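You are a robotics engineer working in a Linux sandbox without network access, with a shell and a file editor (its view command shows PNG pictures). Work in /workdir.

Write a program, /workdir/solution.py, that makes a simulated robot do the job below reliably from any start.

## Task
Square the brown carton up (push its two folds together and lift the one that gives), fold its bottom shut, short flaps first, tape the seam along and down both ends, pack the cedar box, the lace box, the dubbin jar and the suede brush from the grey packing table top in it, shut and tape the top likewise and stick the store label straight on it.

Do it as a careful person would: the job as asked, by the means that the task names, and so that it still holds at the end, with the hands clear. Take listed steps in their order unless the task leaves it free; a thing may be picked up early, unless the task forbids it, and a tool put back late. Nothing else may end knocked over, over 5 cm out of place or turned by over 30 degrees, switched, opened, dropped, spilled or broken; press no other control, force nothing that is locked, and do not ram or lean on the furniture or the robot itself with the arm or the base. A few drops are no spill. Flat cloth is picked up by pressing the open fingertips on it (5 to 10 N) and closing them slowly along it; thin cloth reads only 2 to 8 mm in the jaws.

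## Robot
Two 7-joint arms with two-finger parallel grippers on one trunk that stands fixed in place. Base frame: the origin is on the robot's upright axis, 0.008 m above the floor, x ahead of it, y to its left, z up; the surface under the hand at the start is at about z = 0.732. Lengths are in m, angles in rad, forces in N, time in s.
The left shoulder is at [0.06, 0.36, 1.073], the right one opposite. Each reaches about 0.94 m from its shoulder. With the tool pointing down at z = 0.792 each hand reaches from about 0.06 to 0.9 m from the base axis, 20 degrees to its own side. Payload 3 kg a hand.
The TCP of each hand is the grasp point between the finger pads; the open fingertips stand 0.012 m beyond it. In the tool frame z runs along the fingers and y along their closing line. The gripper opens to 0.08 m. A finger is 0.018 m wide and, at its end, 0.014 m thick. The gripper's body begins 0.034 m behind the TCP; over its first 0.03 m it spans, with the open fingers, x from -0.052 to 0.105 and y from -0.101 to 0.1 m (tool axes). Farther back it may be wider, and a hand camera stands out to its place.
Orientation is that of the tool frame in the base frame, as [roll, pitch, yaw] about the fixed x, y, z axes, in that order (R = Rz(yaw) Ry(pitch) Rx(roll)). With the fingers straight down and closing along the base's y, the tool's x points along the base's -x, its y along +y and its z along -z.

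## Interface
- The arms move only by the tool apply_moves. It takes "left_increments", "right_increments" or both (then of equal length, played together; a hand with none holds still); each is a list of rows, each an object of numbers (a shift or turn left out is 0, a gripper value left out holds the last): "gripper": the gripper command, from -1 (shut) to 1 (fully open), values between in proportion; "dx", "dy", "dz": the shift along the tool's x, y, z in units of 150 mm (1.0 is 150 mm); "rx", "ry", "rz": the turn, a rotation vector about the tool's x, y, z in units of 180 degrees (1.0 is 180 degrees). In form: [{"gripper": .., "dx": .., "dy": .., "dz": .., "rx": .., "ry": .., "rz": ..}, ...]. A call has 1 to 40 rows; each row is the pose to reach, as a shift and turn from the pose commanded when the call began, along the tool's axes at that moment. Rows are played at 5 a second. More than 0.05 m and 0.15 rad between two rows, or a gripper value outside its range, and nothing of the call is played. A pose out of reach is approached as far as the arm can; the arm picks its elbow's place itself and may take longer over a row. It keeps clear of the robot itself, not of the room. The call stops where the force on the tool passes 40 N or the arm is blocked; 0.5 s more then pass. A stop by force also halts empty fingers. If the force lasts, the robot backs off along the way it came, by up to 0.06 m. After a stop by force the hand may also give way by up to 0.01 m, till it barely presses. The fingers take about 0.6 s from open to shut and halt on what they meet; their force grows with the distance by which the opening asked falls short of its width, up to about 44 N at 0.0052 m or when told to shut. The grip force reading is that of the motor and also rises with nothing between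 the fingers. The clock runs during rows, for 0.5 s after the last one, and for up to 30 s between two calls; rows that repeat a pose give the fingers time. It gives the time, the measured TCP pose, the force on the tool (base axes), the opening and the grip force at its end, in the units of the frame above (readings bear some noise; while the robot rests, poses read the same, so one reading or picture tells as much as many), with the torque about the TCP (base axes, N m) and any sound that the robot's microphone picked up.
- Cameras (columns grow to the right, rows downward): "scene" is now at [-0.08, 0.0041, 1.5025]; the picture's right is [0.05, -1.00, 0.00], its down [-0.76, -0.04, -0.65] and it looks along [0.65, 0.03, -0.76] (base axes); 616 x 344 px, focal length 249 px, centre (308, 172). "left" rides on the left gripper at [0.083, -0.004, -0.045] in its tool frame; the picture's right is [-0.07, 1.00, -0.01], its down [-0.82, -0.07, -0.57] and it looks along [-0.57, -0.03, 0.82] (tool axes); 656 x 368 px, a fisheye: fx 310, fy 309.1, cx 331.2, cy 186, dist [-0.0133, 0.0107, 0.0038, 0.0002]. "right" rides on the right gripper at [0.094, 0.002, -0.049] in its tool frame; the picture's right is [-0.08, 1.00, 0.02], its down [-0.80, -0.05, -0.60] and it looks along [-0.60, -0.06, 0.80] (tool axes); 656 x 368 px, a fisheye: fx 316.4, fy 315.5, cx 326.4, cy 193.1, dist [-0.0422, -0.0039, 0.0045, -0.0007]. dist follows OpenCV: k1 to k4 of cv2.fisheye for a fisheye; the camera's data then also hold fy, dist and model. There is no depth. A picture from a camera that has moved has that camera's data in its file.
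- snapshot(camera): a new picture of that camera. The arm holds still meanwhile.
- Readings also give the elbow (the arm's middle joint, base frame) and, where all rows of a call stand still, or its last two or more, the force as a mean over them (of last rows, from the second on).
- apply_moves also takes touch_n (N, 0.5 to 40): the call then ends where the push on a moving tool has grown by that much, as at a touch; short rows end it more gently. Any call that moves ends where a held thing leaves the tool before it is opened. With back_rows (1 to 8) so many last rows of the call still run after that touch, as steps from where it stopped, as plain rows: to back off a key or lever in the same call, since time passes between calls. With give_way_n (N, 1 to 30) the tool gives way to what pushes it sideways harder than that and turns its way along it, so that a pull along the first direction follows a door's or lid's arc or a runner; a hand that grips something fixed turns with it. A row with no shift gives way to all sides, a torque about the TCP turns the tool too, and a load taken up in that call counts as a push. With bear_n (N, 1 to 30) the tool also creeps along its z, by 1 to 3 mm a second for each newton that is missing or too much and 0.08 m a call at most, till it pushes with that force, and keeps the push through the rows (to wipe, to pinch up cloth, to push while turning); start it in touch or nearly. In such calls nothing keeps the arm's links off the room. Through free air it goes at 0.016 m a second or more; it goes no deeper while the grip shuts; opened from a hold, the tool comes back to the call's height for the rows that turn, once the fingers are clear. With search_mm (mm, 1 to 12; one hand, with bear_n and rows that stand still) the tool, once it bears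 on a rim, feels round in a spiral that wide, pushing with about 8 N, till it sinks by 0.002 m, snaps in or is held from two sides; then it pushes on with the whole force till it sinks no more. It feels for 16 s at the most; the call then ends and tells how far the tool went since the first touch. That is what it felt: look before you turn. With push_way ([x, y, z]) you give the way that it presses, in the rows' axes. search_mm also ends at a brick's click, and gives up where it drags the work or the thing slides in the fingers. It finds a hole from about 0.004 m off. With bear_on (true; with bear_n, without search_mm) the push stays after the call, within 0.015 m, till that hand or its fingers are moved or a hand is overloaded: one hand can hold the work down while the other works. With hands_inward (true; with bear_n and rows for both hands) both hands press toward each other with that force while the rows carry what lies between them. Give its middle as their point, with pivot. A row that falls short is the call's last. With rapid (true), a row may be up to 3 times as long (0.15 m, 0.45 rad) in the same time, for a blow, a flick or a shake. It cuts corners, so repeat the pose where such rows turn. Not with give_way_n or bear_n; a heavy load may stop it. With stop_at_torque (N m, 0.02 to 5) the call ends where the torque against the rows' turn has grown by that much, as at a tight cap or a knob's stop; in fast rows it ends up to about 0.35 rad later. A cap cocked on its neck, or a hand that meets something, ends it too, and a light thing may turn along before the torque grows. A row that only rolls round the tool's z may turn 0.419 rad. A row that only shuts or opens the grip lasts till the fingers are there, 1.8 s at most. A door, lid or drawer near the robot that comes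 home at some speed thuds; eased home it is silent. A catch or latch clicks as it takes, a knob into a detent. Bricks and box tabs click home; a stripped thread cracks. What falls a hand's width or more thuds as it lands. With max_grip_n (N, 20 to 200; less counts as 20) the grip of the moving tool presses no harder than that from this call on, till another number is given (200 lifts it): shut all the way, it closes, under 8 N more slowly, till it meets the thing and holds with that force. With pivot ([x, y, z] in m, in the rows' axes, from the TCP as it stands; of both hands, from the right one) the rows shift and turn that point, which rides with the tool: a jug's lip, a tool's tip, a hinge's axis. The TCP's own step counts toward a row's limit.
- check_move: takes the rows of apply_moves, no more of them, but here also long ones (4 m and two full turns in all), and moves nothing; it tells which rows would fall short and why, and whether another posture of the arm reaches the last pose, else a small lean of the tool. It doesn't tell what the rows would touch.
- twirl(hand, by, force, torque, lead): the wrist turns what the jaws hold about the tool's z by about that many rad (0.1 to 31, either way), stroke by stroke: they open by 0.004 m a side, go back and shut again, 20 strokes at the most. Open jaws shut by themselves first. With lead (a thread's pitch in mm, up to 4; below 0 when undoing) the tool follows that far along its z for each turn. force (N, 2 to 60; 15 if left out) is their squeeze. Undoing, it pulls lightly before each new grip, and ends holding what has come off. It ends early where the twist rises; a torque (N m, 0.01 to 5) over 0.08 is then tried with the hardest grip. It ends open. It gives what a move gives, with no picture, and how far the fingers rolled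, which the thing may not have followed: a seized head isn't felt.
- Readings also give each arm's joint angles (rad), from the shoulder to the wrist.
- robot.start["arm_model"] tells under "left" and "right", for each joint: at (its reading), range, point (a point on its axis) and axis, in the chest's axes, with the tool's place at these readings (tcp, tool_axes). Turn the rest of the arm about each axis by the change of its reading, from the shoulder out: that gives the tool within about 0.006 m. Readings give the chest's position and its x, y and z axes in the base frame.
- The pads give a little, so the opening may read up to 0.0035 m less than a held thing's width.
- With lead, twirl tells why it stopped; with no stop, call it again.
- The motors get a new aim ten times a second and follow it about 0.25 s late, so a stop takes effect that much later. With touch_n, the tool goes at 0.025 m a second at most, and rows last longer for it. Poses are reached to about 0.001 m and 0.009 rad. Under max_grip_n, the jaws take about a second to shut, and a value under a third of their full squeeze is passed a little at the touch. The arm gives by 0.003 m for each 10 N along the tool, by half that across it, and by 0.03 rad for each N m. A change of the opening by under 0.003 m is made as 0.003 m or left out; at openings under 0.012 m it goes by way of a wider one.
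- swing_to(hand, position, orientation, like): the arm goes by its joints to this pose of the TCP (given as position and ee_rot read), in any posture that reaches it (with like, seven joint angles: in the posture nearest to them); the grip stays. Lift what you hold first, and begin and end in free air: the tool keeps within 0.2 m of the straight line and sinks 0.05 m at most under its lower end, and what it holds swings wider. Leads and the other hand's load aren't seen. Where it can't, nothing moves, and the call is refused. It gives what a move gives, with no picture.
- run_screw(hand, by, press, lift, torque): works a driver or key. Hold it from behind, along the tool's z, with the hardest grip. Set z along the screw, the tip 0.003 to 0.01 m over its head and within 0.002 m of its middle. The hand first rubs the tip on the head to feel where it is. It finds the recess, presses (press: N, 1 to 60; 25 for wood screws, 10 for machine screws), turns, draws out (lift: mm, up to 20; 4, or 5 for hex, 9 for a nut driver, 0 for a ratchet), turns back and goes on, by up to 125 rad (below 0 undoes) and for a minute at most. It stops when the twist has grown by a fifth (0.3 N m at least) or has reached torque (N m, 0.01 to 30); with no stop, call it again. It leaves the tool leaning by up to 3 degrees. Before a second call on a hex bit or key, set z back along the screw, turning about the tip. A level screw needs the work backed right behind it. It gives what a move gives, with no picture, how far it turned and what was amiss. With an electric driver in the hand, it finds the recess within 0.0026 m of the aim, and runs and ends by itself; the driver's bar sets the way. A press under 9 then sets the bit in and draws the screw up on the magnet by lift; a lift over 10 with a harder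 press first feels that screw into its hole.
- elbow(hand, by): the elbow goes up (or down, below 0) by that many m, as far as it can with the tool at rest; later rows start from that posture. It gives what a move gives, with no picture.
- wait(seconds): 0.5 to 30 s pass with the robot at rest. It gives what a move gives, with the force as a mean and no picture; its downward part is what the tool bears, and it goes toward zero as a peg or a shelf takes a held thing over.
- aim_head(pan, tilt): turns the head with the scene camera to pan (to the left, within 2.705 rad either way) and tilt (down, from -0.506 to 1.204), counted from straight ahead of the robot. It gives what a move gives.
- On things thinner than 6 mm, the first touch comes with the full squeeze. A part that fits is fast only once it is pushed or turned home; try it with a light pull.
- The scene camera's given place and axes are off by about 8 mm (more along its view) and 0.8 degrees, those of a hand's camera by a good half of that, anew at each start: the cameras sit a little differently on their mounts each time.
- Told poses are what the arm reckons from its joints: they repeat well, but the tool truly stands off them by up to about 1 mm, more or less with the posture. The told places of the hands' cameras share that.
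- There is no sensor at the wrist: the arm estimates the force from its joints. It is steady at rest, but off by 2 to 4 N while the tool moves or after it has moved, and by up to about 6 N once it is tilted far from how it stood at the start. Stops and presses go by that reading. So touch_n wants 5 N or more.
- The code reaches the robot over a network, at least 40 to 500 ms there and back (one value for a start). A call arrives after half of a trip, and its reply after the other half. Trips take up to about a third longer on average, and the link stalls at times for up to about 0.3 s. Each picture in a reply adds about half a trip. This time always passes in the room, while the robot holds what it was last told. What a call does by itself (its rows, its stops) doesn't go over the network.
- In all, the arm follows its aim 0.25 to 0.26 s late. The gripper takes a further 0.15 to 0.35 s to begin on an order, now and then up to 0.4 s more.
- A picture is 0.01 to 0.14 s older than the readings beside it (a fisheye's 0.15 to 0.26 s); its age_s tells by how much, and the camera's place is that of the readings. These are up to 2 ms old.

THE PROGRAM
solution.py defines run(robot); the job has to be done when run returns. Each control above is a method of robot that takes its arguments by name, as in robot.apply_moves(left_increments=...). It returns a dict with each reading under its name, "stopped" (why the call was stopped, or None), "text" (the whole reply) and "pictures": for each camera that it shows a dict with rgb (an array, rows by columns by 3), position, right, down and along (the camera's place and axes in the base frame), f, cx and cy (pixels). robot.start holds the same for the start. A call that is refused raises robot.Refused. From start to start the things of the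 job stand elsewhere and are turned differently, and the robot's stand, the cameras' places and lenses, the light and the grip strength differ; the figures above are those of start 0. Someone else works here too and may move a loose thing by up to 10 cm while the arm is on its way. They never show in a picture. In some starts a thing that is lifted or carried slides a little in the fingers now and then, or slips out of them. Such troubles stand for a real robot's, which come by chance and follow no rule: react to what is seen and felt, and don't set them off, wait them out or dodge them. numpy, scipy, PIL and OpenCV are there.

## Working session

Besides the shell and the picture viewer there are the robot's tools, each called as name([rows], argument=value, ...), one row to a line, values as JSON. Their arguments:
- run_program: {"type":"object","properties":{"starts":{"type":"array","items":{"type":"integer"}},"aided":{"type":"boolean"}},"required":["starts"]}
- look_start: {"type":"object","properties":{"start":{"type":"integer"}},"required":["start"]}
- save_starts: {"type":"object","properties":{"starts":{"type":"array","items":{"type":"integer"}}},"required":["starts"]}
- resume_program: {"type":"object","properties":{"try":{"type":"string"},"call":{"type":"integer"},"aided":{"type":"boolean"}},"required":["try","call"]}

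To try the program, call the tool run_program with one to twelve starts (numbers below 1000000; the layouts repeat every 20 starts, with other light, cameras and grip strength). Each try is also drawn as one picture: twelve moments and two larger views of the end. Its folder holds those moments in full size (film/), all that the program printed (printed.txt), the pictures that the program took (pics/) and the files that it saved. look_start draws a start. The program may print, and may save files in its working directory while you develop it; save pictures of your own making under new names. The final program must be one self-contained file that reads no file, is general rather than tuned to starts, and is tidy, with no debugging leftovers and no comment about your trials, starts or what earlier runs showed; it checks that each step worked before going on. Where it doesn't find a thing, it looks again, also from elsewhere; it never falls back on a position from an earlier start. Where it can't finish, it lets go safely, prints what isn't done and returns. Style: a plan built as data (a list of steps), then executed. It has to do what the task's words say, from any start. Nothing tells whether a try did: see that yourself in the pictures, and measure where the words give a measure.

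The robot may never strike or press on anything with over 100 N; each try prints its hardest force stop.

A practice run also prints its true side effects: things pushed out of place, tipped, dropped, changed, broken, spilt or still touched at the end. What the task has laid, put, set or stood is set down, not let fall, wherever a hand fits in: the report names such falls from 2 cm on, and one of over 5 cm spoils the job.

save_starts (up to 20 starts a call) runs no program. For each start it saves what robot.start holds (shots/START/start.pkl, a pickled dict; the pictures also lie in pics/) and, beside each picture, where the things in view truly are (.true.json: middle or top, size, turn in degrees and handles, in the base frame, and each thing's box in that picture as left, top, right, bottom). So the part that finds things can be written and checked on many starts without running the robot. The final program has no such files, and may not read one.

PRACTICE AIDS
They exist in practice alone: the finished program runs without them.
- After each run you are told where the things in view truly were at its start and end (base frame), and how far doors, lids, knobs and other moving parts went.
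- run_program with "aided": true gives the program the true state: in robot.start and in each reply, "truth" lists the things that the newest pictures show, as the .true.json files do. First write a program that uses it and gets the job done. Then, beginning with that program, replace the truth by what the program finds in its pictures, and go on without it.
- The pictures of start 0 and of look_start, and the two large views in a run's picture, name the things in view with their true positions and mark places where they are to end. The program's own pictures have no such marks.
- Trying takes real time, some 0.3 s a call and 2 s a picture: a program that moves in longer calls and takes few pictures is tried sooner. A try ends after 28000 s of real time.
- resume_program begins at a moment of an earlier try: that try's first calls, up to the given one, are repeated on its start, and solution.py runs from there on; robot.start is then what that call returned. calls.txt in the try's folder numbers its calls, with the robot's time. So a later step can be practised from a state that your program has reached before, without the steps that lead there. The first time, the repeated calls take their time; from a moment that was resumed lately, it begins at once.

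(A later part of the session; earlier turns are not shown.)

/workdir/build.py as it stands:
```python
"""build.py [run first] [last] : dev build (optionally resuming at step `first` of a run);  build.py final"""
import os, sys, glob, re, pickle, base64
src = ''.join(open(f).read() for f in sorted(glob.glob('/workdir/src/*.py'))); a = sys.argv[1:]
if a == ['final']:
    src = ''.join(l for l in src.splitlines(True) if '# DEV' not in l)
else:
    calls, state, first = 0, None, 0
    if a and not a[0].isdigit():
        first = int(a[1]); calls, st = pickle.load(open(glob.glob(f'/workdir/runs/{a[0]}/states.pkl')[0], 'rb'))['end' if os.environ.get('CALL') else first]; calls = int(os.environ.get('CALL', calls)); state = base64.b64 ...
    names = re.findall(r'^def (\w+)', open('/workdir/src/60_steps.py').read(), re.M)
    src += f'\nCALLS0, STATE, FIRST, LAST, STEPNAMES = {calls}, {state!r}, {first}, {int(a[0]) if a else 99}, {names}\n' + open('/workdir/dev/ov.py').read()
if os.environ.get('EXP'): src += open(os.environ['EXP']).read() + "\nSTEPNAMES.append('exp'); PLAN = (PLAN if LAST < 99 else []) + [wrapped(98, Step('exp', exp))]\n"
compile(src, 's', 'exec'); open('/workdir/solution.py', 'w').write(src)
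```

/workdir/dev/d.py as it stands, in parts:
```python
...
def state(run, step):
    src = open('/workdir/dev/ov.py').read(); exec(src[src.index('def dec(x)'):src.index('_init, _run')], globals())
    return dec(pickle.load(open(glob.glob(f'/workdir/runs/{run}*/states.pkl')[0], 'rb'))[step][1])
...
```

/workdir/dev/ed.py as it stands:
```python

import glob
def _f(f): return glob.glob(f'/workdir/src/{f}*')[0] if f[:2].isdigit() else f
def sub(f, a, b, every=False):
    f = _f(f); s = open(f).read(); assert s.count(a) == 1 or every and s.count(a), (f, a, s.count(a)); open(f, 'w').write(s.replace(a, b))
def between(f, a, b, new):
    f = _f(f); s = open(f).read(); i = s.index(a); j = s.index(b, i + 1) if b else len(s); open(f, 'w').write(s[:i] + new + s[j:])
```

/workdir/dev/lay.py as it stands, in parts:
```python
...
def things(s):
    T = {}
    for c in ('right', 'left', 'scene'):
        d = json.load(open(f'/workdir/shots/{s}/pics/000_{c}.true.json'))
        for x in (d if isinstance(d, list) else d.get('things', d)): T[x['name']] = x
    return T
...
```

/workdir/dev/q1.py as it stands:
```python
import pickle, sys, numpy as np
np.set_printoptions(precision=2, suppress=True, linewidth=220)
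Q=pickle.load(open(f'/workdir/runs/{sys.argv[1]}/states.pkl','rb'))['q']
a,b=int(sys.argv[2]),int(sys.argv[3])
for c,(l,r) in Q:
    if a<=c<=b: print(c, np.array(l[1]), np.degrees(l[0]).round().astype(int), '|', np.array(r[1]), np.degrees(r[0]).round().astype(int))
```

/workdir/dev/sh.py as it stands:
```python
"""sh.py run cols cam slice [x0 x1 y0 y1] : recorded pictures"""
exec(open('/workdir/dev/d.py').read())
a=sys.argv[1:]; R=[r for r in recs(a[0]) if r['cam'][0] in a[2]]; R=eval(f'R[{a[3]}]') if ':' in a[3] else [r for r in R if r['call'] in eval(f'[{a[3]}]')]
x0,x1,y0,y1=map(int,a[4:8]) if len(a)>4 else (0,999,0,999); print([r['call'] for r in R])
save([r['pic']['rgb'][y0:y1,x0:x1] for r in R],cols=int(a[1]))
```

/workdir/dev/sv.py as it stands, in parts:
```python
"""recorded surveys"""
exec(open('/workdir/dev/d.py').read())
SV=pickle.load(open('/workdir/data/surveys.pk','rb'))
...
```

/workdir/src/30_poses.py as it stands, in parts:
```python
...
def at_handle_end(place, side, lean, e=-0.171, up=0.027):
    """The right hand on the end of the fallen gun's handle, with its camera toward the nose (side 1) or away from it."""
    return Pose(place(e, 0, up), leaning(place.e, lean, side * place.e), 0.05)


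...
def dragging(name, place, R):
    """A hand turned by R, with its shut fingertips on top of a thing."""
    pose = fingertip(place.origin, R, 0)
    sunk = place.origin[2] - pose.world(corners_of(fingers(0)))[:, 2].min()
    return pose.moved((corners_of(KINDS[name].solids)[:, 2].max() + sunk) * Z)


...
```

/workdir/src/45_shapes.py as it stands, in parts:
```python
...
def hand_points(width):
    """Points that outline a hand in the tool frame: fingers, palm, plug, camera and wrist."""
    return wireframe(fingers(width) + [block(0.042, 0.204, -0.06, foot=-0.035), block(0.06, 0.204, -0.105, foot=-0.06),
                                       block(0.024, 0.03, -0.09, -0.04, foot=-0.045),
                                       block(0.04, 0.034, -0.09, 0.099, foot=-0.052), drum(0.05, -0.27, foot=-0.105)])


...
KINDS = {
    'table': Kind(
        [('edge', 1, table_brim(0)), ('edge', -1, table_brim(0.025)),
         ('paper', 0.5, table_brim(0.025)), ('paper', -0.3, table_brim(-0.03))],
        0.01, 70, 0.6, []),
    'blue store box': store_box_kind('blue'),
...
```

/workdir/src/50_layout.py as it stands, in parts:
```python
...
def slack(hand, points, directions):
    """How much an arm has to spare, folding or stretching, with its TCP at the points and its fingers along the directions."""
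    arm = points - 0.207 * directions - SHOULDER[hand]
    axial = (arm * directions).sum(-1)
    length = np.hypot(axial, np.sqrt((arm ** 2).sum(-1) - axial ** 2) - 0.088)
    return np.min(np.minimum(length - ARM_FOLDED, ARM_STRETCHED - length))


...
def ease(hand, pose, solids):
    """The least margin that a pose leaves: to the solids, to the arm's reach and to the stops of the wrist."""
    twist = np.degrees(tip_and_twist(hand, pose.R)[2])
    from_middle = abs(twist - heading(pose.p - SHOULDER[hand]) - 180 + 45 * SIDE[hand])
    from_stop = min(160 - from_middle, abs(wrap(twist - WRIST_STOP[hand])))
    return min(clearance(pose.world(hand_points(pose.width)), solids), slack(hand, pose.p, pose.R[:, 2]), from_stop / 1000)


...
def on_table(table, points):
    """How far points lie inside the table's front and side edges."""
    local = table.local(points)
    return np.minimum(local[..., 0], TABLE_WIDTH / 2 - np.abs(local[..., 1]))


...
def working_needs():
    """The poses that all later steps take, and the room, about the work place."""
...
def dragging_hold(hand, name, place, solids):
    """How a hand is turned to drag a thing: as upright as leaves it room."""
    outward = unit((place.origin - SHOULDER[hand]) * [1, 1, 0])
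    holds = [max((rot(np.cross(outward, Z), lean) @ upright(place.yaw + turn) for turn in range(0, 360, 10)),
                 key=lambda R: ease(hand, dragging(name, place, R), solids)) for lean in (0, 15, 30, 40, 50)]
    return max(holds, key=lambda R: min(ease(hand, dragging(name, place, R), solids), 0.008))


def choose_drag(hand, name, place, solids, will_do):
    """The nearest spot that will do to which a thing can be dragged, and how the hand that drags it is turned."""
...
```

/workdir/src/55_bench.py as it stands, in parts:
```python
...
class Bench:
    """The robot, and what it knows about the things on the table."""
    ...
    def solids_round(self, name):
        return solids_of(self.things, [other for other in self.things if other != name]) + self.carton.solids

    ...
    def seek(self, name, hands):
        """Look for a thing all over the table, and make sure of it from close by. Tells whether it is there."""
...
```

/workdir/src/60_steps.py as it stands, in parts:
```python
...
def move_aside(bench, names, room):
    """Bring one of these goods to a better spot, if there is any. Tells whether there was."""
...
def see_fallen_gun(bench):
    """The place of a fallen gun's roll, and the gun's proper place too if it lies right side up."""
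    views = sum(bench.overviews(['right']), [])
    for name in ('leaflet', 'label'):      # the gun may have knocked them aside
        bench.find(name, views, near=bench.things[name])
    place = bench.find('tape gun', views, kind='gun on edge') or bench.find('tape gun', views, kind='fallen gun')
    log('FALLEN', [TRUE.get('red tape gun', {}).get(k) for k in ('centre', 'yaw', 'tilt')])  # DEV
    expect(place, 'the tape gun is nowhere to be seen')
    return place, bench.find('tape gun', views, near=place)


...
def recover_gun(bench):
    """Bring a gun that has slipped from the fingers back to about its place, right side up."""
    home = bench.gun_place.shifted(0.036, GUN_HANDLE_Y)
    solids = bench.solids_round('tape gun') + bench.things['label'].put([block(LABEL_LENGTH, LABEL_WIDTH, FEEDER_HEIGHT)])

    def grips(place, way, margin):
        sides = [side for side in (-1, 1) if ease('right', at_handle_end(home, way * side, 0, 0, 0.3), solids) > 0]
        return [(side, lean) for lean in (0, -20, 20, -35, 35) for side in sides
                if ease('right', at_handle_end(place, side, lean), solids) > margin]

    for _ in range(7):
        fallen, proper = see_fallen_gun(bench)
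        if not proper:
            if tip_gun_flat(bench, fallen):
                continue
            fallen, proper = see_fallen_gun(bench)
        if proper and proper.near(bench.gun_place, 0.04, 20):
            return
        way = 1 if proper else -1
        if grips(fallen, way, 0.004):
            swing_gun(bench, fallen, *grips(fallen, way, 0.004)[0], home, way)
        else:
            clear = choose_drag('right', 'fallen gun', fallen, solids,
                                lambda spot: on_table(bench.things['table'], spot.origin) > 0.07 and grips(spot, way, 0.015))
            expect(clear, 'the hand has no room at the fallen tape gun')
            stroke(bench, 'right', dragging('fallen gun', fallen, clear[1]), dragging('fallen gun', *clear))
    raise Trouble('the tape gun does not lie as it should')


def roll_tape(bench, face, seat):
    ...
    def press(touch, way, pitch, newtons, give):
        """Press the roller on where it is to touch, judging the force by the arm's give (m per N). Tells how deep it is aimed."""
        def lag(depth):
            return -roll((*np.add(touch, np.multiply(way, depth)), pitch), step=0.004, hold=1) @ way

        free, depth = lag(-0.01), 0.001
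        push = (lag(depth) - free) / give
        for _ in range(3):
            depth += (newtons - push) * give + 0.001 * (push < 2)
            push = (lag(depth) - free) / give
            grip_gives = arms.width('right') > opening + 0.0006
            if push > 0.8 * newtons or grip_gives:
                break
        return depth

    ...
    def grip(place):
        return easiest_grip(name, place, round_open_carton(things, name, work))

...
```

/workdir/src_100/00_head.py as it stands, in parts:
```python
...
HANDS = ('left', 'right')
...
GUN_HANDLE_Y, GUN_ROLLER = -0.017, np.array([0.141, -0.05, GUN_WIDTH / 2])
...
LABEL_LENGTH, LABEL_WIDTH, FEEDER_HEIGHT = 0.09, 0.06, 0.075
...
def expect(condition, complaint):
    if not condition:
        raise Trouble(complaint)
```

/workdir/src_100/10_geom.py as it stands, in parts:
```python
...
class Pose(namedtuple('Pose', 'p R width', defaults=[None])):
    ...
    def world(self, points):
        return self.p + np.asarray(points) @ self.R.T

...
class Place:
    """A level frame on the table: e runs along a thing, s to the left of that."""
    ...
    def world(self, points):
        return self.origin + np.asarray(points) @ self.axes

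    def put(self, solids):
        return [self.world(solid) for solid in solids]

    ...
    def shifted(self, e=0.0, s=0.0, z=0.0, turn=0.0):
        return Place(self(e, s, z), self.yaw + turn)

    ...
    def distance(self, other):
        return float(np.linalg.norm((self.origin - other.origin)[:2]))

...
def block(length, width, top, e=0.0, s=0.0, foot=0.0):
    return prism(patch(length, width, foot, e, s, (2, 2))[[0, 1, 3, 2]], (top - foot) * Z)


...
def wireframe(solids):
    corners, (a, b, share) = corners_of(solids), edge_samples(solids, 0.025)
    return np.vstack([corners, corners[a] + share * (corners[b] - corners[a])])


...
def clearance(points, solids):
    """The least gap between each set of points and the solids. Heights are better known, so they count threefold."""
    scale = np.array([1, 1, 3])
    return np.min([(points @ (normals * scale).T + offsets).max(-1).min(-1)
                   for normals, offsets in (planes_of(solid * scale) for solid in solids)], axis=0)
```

resume_program(try="111_start1176", call=155, aided=true)

```text
start 1176: the program ran to its end; ended at 430 s after 108 calls; force stops 0; side effects: none; picture: runs/112_start1176/film.png
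truly, at the start (base frame, m): brown carton middle [0.573, 0.106, 0.75], turned -81.0 degrees; cedar box middle [0.597, 0.357, 0.766], turned -94.0 degrees; brown carton inside top [0.529, 0.099, 0.827], turned -81.0 degrees; lace box middle [0.707, 0.281, 0.761], turned -54.0 degrees; dubbin jar middle [0.385, 0.531, 0.77], turned -122.0 degrees; suede brush middle [0.428, 0.329, 0.764], turned 116.0 degrees; store label middle [0.609, -0.449, 0.823], turned -43.0 degrees; brown carton back bottom flap middle [0.51, -0.056, 0.759], turned to 0.0 degrees (shut 90.0, open 0.0); brown carton back wall middle [0.598, -0.042, 0.759], turned to 178.0 degrees (shut 90.0, open 0.0); brown carton front bottom flap middle [0.486, 0.092, 0.75], turned to 0.0 degrees (shut 90.0, open 0.0); brown carton left bottom flap middle [0.484, 0.127, 0.756], turned to 0.0 degrees (shut 90.0, open 0.0); brown carton back top flap middle [0.685, -0.027, 0.759], turned to 0.0 degrees (shut 90.0, open 0.0); brown carton left wall middle [0.568, 0.141, 0.756], turned to 2.0 degrees (shut 90.0, open 0.0); red tape gun middle [0.638, -0.219, 0.777], turned -6.0 degrees; brown carton front top flap middle [0.661, 0.121, 0.75], turned to 0.0 degrees (shut 90.0, open 0.0); brown carton left top flap middle [0.652, 0.155, 0.756], turned to 0.0 degrees (shut 90.0, open 0.0)
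truly, at the end (base frame, m): brown carton middle [0.546, -0.006, 0.875], turned 6.0 degrees; cedar box middle [0.597, 0.357, 0.766], turned -94.0 degrees; brown carton inside top [0.539, 0.07, 0.919], turned 6.0 degrees; lace box middle [0.705, 0.328, 0.761], turned -78.0 degrees; dubbin jar middle [0.385, 0.531, 0.77], turned -122.0 degrees; suede brush middle [0.428, 0.329, 0.764], turned 116.0 degrees; store label middle [0.609, -0.449, 0.823], turned -43.0 degrees; brown carton back bottom flap middle [0.54, 0.117, 0.948], turned to 52.9 degrees (shut 90.0, open 0.0); label feeder middle [0.635, -0.421, 0.786], turned -43.0 degrees
truly, parts that move: brown carton back bottom flap turns from 90 (shut) to 0 (open) degrees: 0 at the start, -1.9 to 90.3 on the way, 52.9 at the end; brown carton back wall turns from 90 (shut) to 0 (open) degrees: 178 at the start, 52.7 to 178 on the way, 92.5 at the end; brown carton front bottom flap turns from 90 (shut) to 0 (open) degrees: 0 at the start, -2.4 to 90.3 on the way, 52.9 at the end; brown carton left bottom flap turns from 90 (shut) to 0 (open) degrees: 0 at the start, 0 to 98.1 on the way, 88.7 at the end; brown carton back top flap turns from 90 (shut) to 0 (open) degrees: 0 at the start, -0.2 to 1.2 on the way, 0.6 at the end; brown carton left wall turns from 90 (shut) to 0 (open) degrees: 2 at the start, 2 to 127.3 on the way, 87.5 at the end; brown carton front top flap turns from 90 (shut) to 0 (open) degrees: 0 at the start, 0 to 6.4 on the way, 1.4 at the end; brown carton left top flap turns from 90 (shut) to 0 (open) degrees: 0 at the start, 0 to 0 on the way, -0 at the end
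Trying to tape the bottom: the hand has no room at the fallen tape gun
Trying to tape the bottom: the hand has no room at the fallen tape gun
Trying to tape the bottom: the hand has no room at the fallen tape gun
Trying to tape the bottom: the hand has no room at the fallen tape gun
Trying to tape the bottom: the hand has no room at the fallen tape gun
Trying to tape the bottom: the hand has no room at the fallen tape gun
Not done: tape the bottom; turn the carton over
```

```bash
cd /workdir && grep FIND runs/112_start1176/log.txt | head -5; cat > /tmp/t.py <<'E'
exec(open('/workdir/dev/d.py').read())
import time
S=state('112_start1176','end'); th=S['things']; b=Bench.__new__(Bench); b.__dict__.update(S)
fallen=Place([0.877,0.04,th['table'].origin[2]],106.9)
home = b.gun_place.shifted(0.036, GUN_HANDLE_Y)
solids = b.solids_round('tape gun') + th['label'].put([block(LABEL_LENGTH, LABEL_WIDTH, FEEDER_HEIGHT)])
def grips(place, way, margin):
    sides = [side for side in (-1, 1) if ease('right', at_handle_end(home, way * side, 0, 0, 0.3), solids) > 0]
    return [(side, lean) for lean in (0, -20, 20, -35, 35) for side in sides if ease('right', at_handle_end(place, side, lean), solids) > margin]
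t=time.time(); R=dragging_hold('right','fallen gun',fallen,solids); p=dragging('fallen gun',fallen,R); print(R, ease('right',p,solids),slack('right',p.p,R[:,2]),clearance(p.world(hand_points(0)),solids),time.time()-t)
shape=wireframe(KINDS['fallen gun'].solids); print(clearance(fallen.world(shape),solids))
for d in ((-0.05,0),(-0.05,-0.05),(-0.1,-0.05),(-0.1,-0.1),(-0.15,-0.15),(-0.1,-0.2)):
    q=Place(fallen.origin+[*d,0],fallen.yaw); print(d,clearance(q.world(shape),solids).round(3),ease('right',dragging('fallen gun',q,R),solids).round(3),grips(q,1,0.015))
E
python3 /tmp/t.py
```

```text
FIND leaflet [ 0.925  0.068 26.001] [1.58 0.72] None
FIND label [   0.608   -0.448 -133.003] [3.3  0.99] [-1.  1.]
FIND gun on edge none
FIND fallen gun [  0.876   0.04  107.382] [1.33 0.75] None
FIND tape gun [  0.869  -0.017 109.186] [2.61 0.79] None
[[-0.6734  0.2706  0.688 ]
 [ 0.6266  0.7028  0.3368]
 [-0.3924  0.6579 -0.6428]] 0.0023628534337809537 0.0023628534337809537 0.029540496235128437 0.13836121559143066
-0.0015437915876496122
(-0.05, 0) 0.02 0.004 []
(-0.05, -0.05) -0.016 0.012 []
(-0.1, -0.05) 0.033 -0.001 []
(-0.1, -0.1) 0.043 0.002 []
(-0.15, -0.15) 0.024 0.047 [(-1, -35), (1, -35)]
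(-0.1, -0.2) 0.029 0.066 []
```

```bash
cd /workdir && python3 - <<'E'
exec(open('dev/ed.py').read())
sub('50',"for lean in (0, 15, 30, 40, 50)]","for lean in (0, 15, 30, 45, 55)]")
between('60',"            clear = choose_drag('right'","            expect(clear","""            choose = functools.partial(choose_drag, 'right', 'fallen gun', fallen, solids)
            clear = (choose(lambda spot: on_table(bench.things['table'], spot.origin) > 0.07 and grips(spot, way, 0.015))
                     or choose(lambda spot: spot.distance(home) < fallen.distance(home) - 0.05))
""")
E
CALL=155 python3 build.py 111_start1176 8 9
```

```text
resume 111_start1176 call 155
```

resume_program(try="111_start1176", call=155)

```text
start 1176: the program ran to its end; ended at 485 s after 127 calls; force stops 0; side effects: none; picture: runs/113_start1176/film.png
truly, at the start (base frame, m): brown carton middle [0.573, 0.106, 0.75], turned -81.0 degrees; cedar box middle [0.597, 0.357, 0.766], turned -94.0 degrees; brown carton inside top [0.529, 0.099, 0.827], turned -81.0 degrees; lace box middle [0.707, 0.281, 0.761], turned -54.0 degrees; dubbin jar middle [0.385, 0.531, 0.77], turned -122.0 degrees; suede brush middle [0.428, 0.329, 0.764], turned 116.0 degrees; store label middle [0.609, -0.449, 0.823], turned -43.0 degrees; brown carton back bottom flap middle [0.51, -0.056, 0.759], turned to 0.0 degrees (shut 90.0, open 0.0); brown carton back wall middle [0.598, -0.042, 0.759], turned to 178.0 degrees (shut 90.0, open 0.0); brown carton front bottom flap middle [0.486, 0.092, 0.75], turned to 0.0 degrees (shut 90.0, open 0.0); brown carton left bottom flap middle [0.484, 0.127, 0.756], turned to 0.0 degrees (shut 90.0, open 0.0); brown carton back top flap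 middle [0.685, -0.027, 0.759], turned to 0.0 degrees (shut 90.0, open 0.0); brown carton left wall middle [0.568, 0.141, 0.756], turned to 2.0 degrees (shut 90.0, open 0.0); red tape gun middle [0.638, -0.219, 0.777], turned -6.0 degrees; brown carton front top flap middle [0.661, 0.121, 0.75], turned to 0.0 degrees (shut 90.0, open 0.0); brown carton left top flap middle [0.652, 0.155, 0.756], turned to 0.0 degrees (shut 90.0, open 0.0)
truly, at the end (base frame, m): brown carton middle [0.547, 0.033, 0.875], turned 8.0 degrees; cedar box middle [0.597, 0.357, 0.766], turned -94.0 degrees; brown carton inside top [0.537, 0.109, 0.919], turned 8.0 degrees; lace box middle [0.705, 0.328, 0.761], turned -78.0 degrees; dubbin jar middle [0.385, 0.531, 0.77], turned -122.0 degrees; suede brush middle [0.428, 0.329, 0.764], turned 116.0 degrees; store label middle [0.609, -0.449, 0.823], turned -43.0 degrees; brown carton back bottom flap middle [0.537, 0.156, 0.948], turned to 52.8 degrees (shut 90.0, open 0.0); brown carton back wall middle [0.533, 0.186, 0.875], turned to 92.5 degrees (shut 90.0, open 0.0); brown carton left bottom flap middle [0.467, 0.098, 0.922], turned to 88.7 degrees (shut 90.0, open 0.0); label feeder middle [0.635, -0.421, 0.786], turned -43.0 degrees
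truly, parts that move: brown carton back bottom flap turns from 90 (shut) to 0 (open) degrees: 0 at the start, 0 to 52.9 on the way, 52.8 at the end; brown carton back wall turns from 90 (shut) to 0 (open) degrees: 178 at the start, 92.5 to 178 on the way, 92.5 at the end; brown carton front bottom flap turns from 90 (shut) to 0 (open) degrees: 0 at the start, 0 to 52.9 on the way, 52.9 at the end; brown carton left bottom flap turns from 90 (shut) to 0 (open) degrees: 0 at the start, 0 to 88.7 on the way, 88.7 at the end; brown carton back top flap turns from 90 (shut) to 0 (open) degrees: 0 at the start, 0 to 1.5 on the way, 1.5 at the end; brown carton left wall turns from 90 (shut) to 0 (open) degrees: 2 at the start, 2 to 87.5 on the way, 87.5 at the end; brown carton front top flap turns from 90 (shut) to 0 (open) degrees: 0 at the start, -1.5 to 1.4 on the way, -1.3 at the end; brown carton left top flap turns from 90 (shut) to 0 (open) degrees: 0 at the start, 0 to 0 on the way, 0 at the end
Trying to tape the bottom: the hand has no room at the fallen tape gun
Trying to tape the bottom: stopped in row 19 (right hand): the arm was blocked; the commanded pose is now the measured one
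Trying to tape the bottom: stopped in row 18 (right hand): the arm was blocked; the commanded pose is now the measured one
Trying to tape the bottom: stopped in row 20 (right hand): the arm was blocked; the commanded pose is now the measured one
Trying to tape the bottom: the hand has no room at the fallen tape gun
Trying to tape the bottom: the hand has no room at the fallen tape gun
Not done: tape the bottom
```

```bash
cd /workdir && grep -v 'FIND l\|on edge\|FALLEN' runs/113_start1176/log.txt | sed 's/ l\*\? \[[^r]* r/ r/' | grep -v '1.15 \]\|1.151\]\|1.149\]' | head -60 | cut -c1-150; python3 dev/q1.py 113_start1176 165 200 | cut -d'|' -f2 | head -30;  python3 dev/sh.py 113_start1176 2 rs -5:
```

```text
STEP 8 tape the bottom @155
FIND fallen gun [  0.876   0.04  107.236] [1.34 0.77] None
FIND tape gun [  0.869  -0.017 109.14 ] [2.64 0.8 ] None
FAIL Trouble('the hand has no room at the fallen tape gun') [2177, 1843, 1767, 65]
  #169 t316 L0 r* [ 0.5   -0.2    1.191] F[ 0 -1  1] w80.0 
  #170 t317 L0 r [ 0.5  -0.2   1.19] F[ 0 -2  1] w80.0 
  #171 t318 L0 r [ 0.5  -0.2   1.19] F[ 0 -2  1] w80.0 
  #173 t322 L0 r [ 0.38 -0.47  1.15] F[-1  0  1] w80.0 
STEP 8 tape the bottom @173
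  #174 t323 L1695 r* [ 0.38 -0.47  1.15] F[ 0 -1  1] w80.0 
  #177 t326 L1695 r* [ 0.58 -0.37  1.15] F[-1  2  3] w80.0 
FIND fallen gun [  0.877   0.04  106.665] [1.34 0.76] None
FIND tape gun [  0.869  -0.017 108.854] [2.65 0.82] None
  #183 t338 L1477 r* [0.871 0.036 0.94 ] F[-2 -3  4] w0.0 stopped in row 19 (right hand): the arm was blocked; the commanded pose is now the measured 
FAIL Blocked('stopped in row 19 (right hand): the arm was blocked; the commanded pose is now the measured one') [2177, 1843, 1768, 1477, 1298, 363, 35
  #187 t341 L0 r [0.871 0.036 0.941] F[-2 -2  3] w0.0 
  #188 t343 L0 r* [0.845 0.023 0.966] F[-1 -4  3] w0.0 
  #189 t344 L0 r* [0.845 0.022 1.098] F[-1 -2  2] w0.0 
  #190 t346 L0 r [0.845 0.022 1.099] F[-1 -2  2] w0.0 
  #191 t346 L0 r [0.845 0.022 1.099] F[-1 -2  2] w0.0 
  #192 t351 L0 r* [ 0.38  -0.469  1.146] F[-2 -1  2] w80.0 
STEP 8 tape the bottom @193
  #197 t356 L1695 r* [ 0.58 -0.37  1.15] F[-2 -2  2] w80.0 
FIND fallen gun [  0.877   0.04  107.004] [1.37 0.77] None
FIND tape gun [  0.869  -0.017 109.114] [2.71 0.87] None
  #203 t368 L1477 r* [0.869 0.035 0.934] F[ 0 -4  1] w0.0 stopped in row 18 (right hand): the arm was blocked; the commanded pose is now the measured 
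FAIL Blocked('stopped in row 18 (right hand): the arm was blocked; the commanded pose is now the measured one') [2177, 1843, 1768, 1477, 1298, 363, 35
  #207 t371 L0 r [0.869 0.035 0.934] F[-1 -4  1] w0.0 
  #208 t373 L0 r* [0.843 0.023 0.959] F[ 0 -4  0] w0.0 
  #209 t374 L0 r* [0.844 0.022 1.099] F[-1 -4  0] w0.0 
  #210 t375 L0 r [0.844 0.022 1.099] F[ 0 -5  2] w0.0 
  #211 t376 L0 r [0.844 0.022 1.099] F[ 0 -5  2] w0.0 
  #212 t380 L0 r* [ 0.378 -0.468  1.147] F[-3  0  4] w80.0 
  #213 t382 L0 r [ 0.38 -0.47  1.15] F[-3  1  3] w80.0 
STEP 8 tape the bottom @213
  #214 t383 L1695 r* [ 0.38 -0.47  1.15] F[-3  1  4] w80.0 
  #217 t386 L1695 r* [ 0.58 -0.37  1.15] F[-1 -1  2] w80.0 
  #220 t389 L1695 r* [ 0.5  -0.2   1.15] F[-4 -1  2] w80.0 
FIND fallen gun [  0.877   0.04  106.651] [1.4  0.78] None
FIND tape gun [  0.869  -0.018 109.066] [2.73 0.86] None
  #223 t398 L1477 r* [0.87  0.036 0.931] F[-1 -3  3] w0.0 stopped in row 20 (right hand): the arm was blocked; the commanded pose is now the measured 
FAIL Blocked('stopped in row 20 (right hand): the arm was blocked; the commanded pose is now the measured one') [2177, 1843, 1768, 1477, 1298, 363, 35
  #227 t401 L0 r [0.87  0.036 0.931] F[-1 -2  4] w0.0 
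  #228 t403 L0 r* [0.844 0.023 0.956] F[ 0 -4  2] w0.0 
  #229 t404 L0 r* [0.845 0.022 1.098] F[-1 -6  4] w0.0 
  #230 t405 L0 r [0.845 0.023 1.098] F[-1 -4  4] w0.0 
  #231 t406 L0 r [0.845 0.023 1.098] F[-1 -3  4] w0.0 
  #232 t411 L0 r* [ 0.379 -0.469  1.148] F[1 3 2] w80.0 
  #233 t412 L0 r [ 0.38 -0.47  1.15] F[0 2 0] w80.0 
STEP 8 tape the bottom @233
  #234 t413 L1695 r* [ 0.38 -0.47  1.15] F[0 2 0] w80.0 
FIND fallen gun [  0.877   0.04  106.831] [1.43 0.76] None
FIND tape gun [  0.87   -0.018 108.939] [2.79 0.87] None
  #243 t430 L1477 r* [0.87  0.035 0.838] F[-1 -3  5] w0.0 
  #244 t432 L1478 r* [0.87  0.035 0.828] F[ 0 -2  4] w0.0 
  #245 t437 L1479 r* [0.823 0.029 0.826] F[ 1 -4 28] w0.0 
  #246 t439 L1480 r* [0.821 0.025 1.017] F[-1 -3  3] w0.0 
FIND fallen gun [  0.842   0.034 120.416] [1.46 0.78] None
FIND tape gun [  0.842  -0.01  121.998] [2.83 0.87] None
FAIL Trouble('the hand has no room at the fallen tape gun') [2177, 1843, 1767, 65]
 [ 0.5  -0.2   1.15] [ -3 -17  21 124   7  72  14]
 [ 0.5  -0.2   1.19] [ -3 -18  20 119   7  78  14]
 [ 0.5  -0.2   1.19] [ -3 -18  20 119   7  78  14]
 [ 0.5  -0.2   1.19] [ -3 -18  20 119   7  78  14]
 [ 0.38 -0.47  1.15] [-14 -40  -4 144  -2  77 -17]
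 [ 0.38 -0.47  1.15] [-18 -40  -1 144   0  77 -19]
 [ 0.38 -0.47  1.15] [-18 -40   0 144  -1  77 -19]
 [ 0.58 -0.37  1.15] [-13  -7  11 115   1  72  -2]
 [ 0.5  -0.2   1.15] [ -3 -18  21 125   7  72  15]
 [0.87 0.04 0.94] [ 21  64   6  60 -21   1  75]
 [0.87 0.04 0.94] [ 21  64   6  60 -21   1  75]
 [0.84 0.02 0.97] [ 22  54   3  74 -21  -3  78]
 [0.84 0.02 1.1 ] [ 18  43  10  74 -19   9  72]
 [0.84 0.02 1.1 ] [ 18  43  10  74 -19   8  72]
 [0.84 0.02 1.1 ] [ 18  43  10  74 -19   8  72]
 [ 0.38 -0.47  1.15] [-28 -41   7 145   5  76 -24]
 [ 0.38 -0.47  1.15] [-18 -40   0 144   0  76 -18]
 [ 0.38 -0.47  1.15] [-19 -40   0 144   0  76 -18]
 [ 0.58 -0.37  1.15] [-13  -7  11 115   1  72  -2]
 [ 0.5  -0.2   1.15] [ -4 -18  21 125   6  72  15]
[270, 272, 273, 275, 276]
```

View /tmp/a.png

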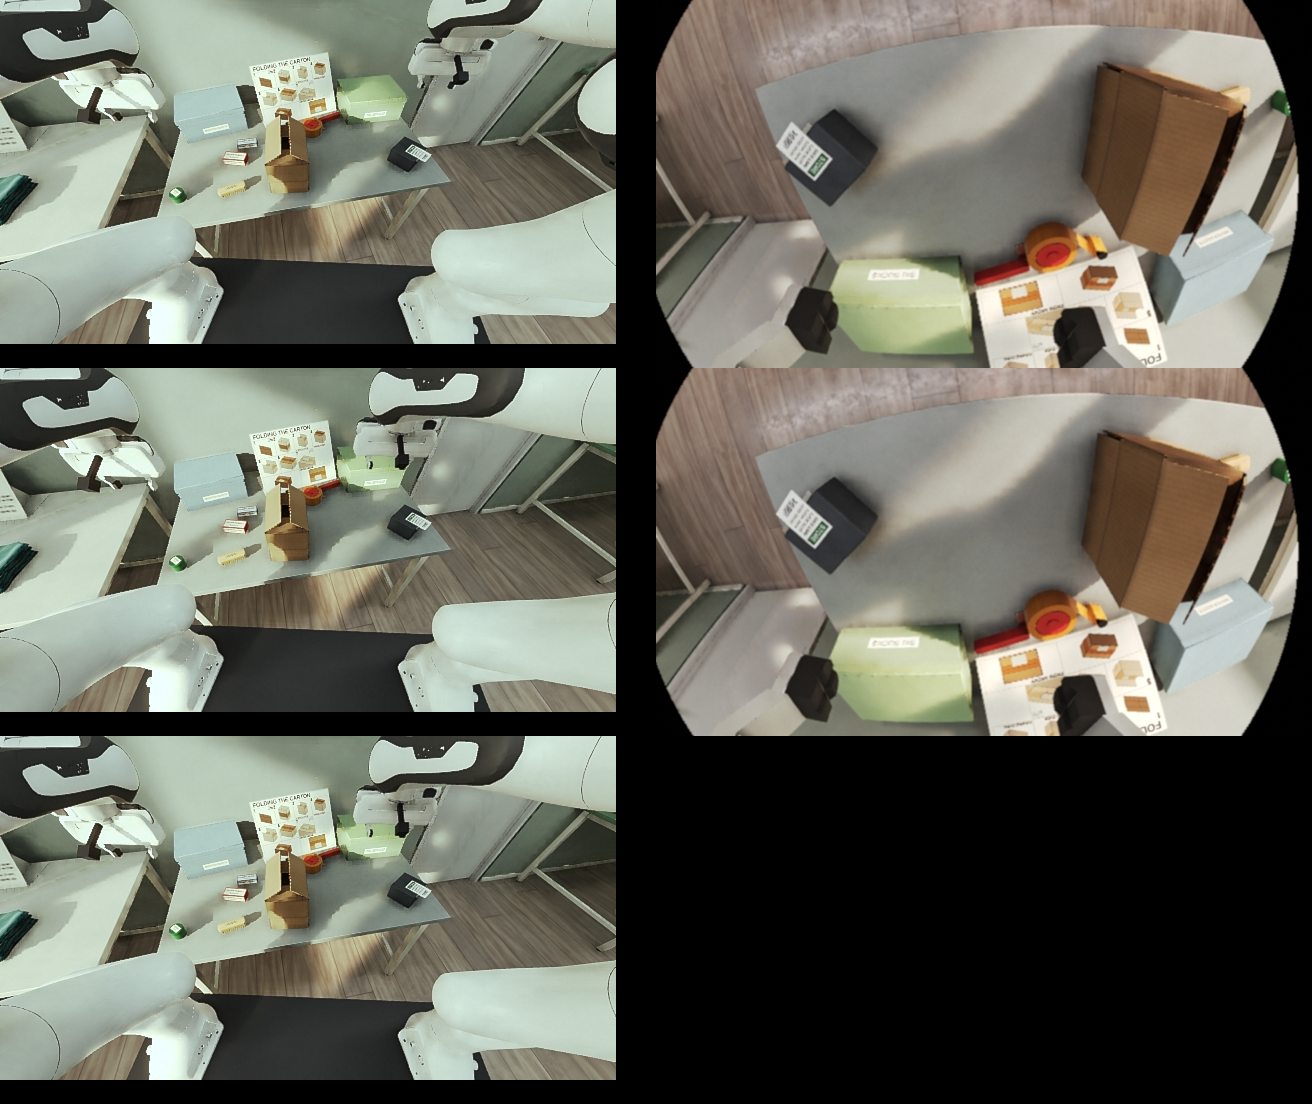

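```bash
cd /workdir && python3 - <<'E'
exec(open('dev/ed.py').read())
sub('50',"for lean in (0, 15, 30, 45, 55)]","for lean in (0, 15, 30)]")
sub('60',"""    for _ in range(3):
        if grip(things[name])[1] > 0.001 or not move_aside(bench, [name], work.world(working_needs()[1])):
            break
""","""    for _ in range(3):
        if grip(things[name])[1] > 0.001:
            break
        if not move_aside(bench, [name], work.world(working_needs()[1])):
            bench.seek(name, HANDS)
            break
""")
E
sed -n '/^def can_stay/,/^$/p;/^def easiest_grip/,/^$/p;/^def round_open/,/^$/p' src/50_layout.py; python3 build.py; cp -r src src_113
```

```text
def easiest_grip(name, place, solids):
    """The turn of the hand that takes a thing best for packing, and the margin that it leaves."""
    margins = {turn: ease('left', gripping(name, place, turn), solids) for turn in grip_turns(name)}
    turn = max(margins, key=lambda turn: min(margins[turn], 0.02) - abs(wrap(place.yaw + turn - 90)) / 1e5)
    return turn, margins[turn]

def round_open_carton(things, name, work):
    """What stands on the table when a thing's turn to be packed has come."""
    order = list(GOODS)
    return solids_of(things, [*FIXTURES, *order[order.index(name) + 1:]]) + work.put([block(LONG + 0.03, SHORT + 0.15, RIM_UPRIGHT + FLAP)])

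def can_stay(things, name, room, work):
    return not in_the_way(things, name, room) and easiest_grip(name, things[name], round_open_carton(things, name, work))[1] > 0.007
```

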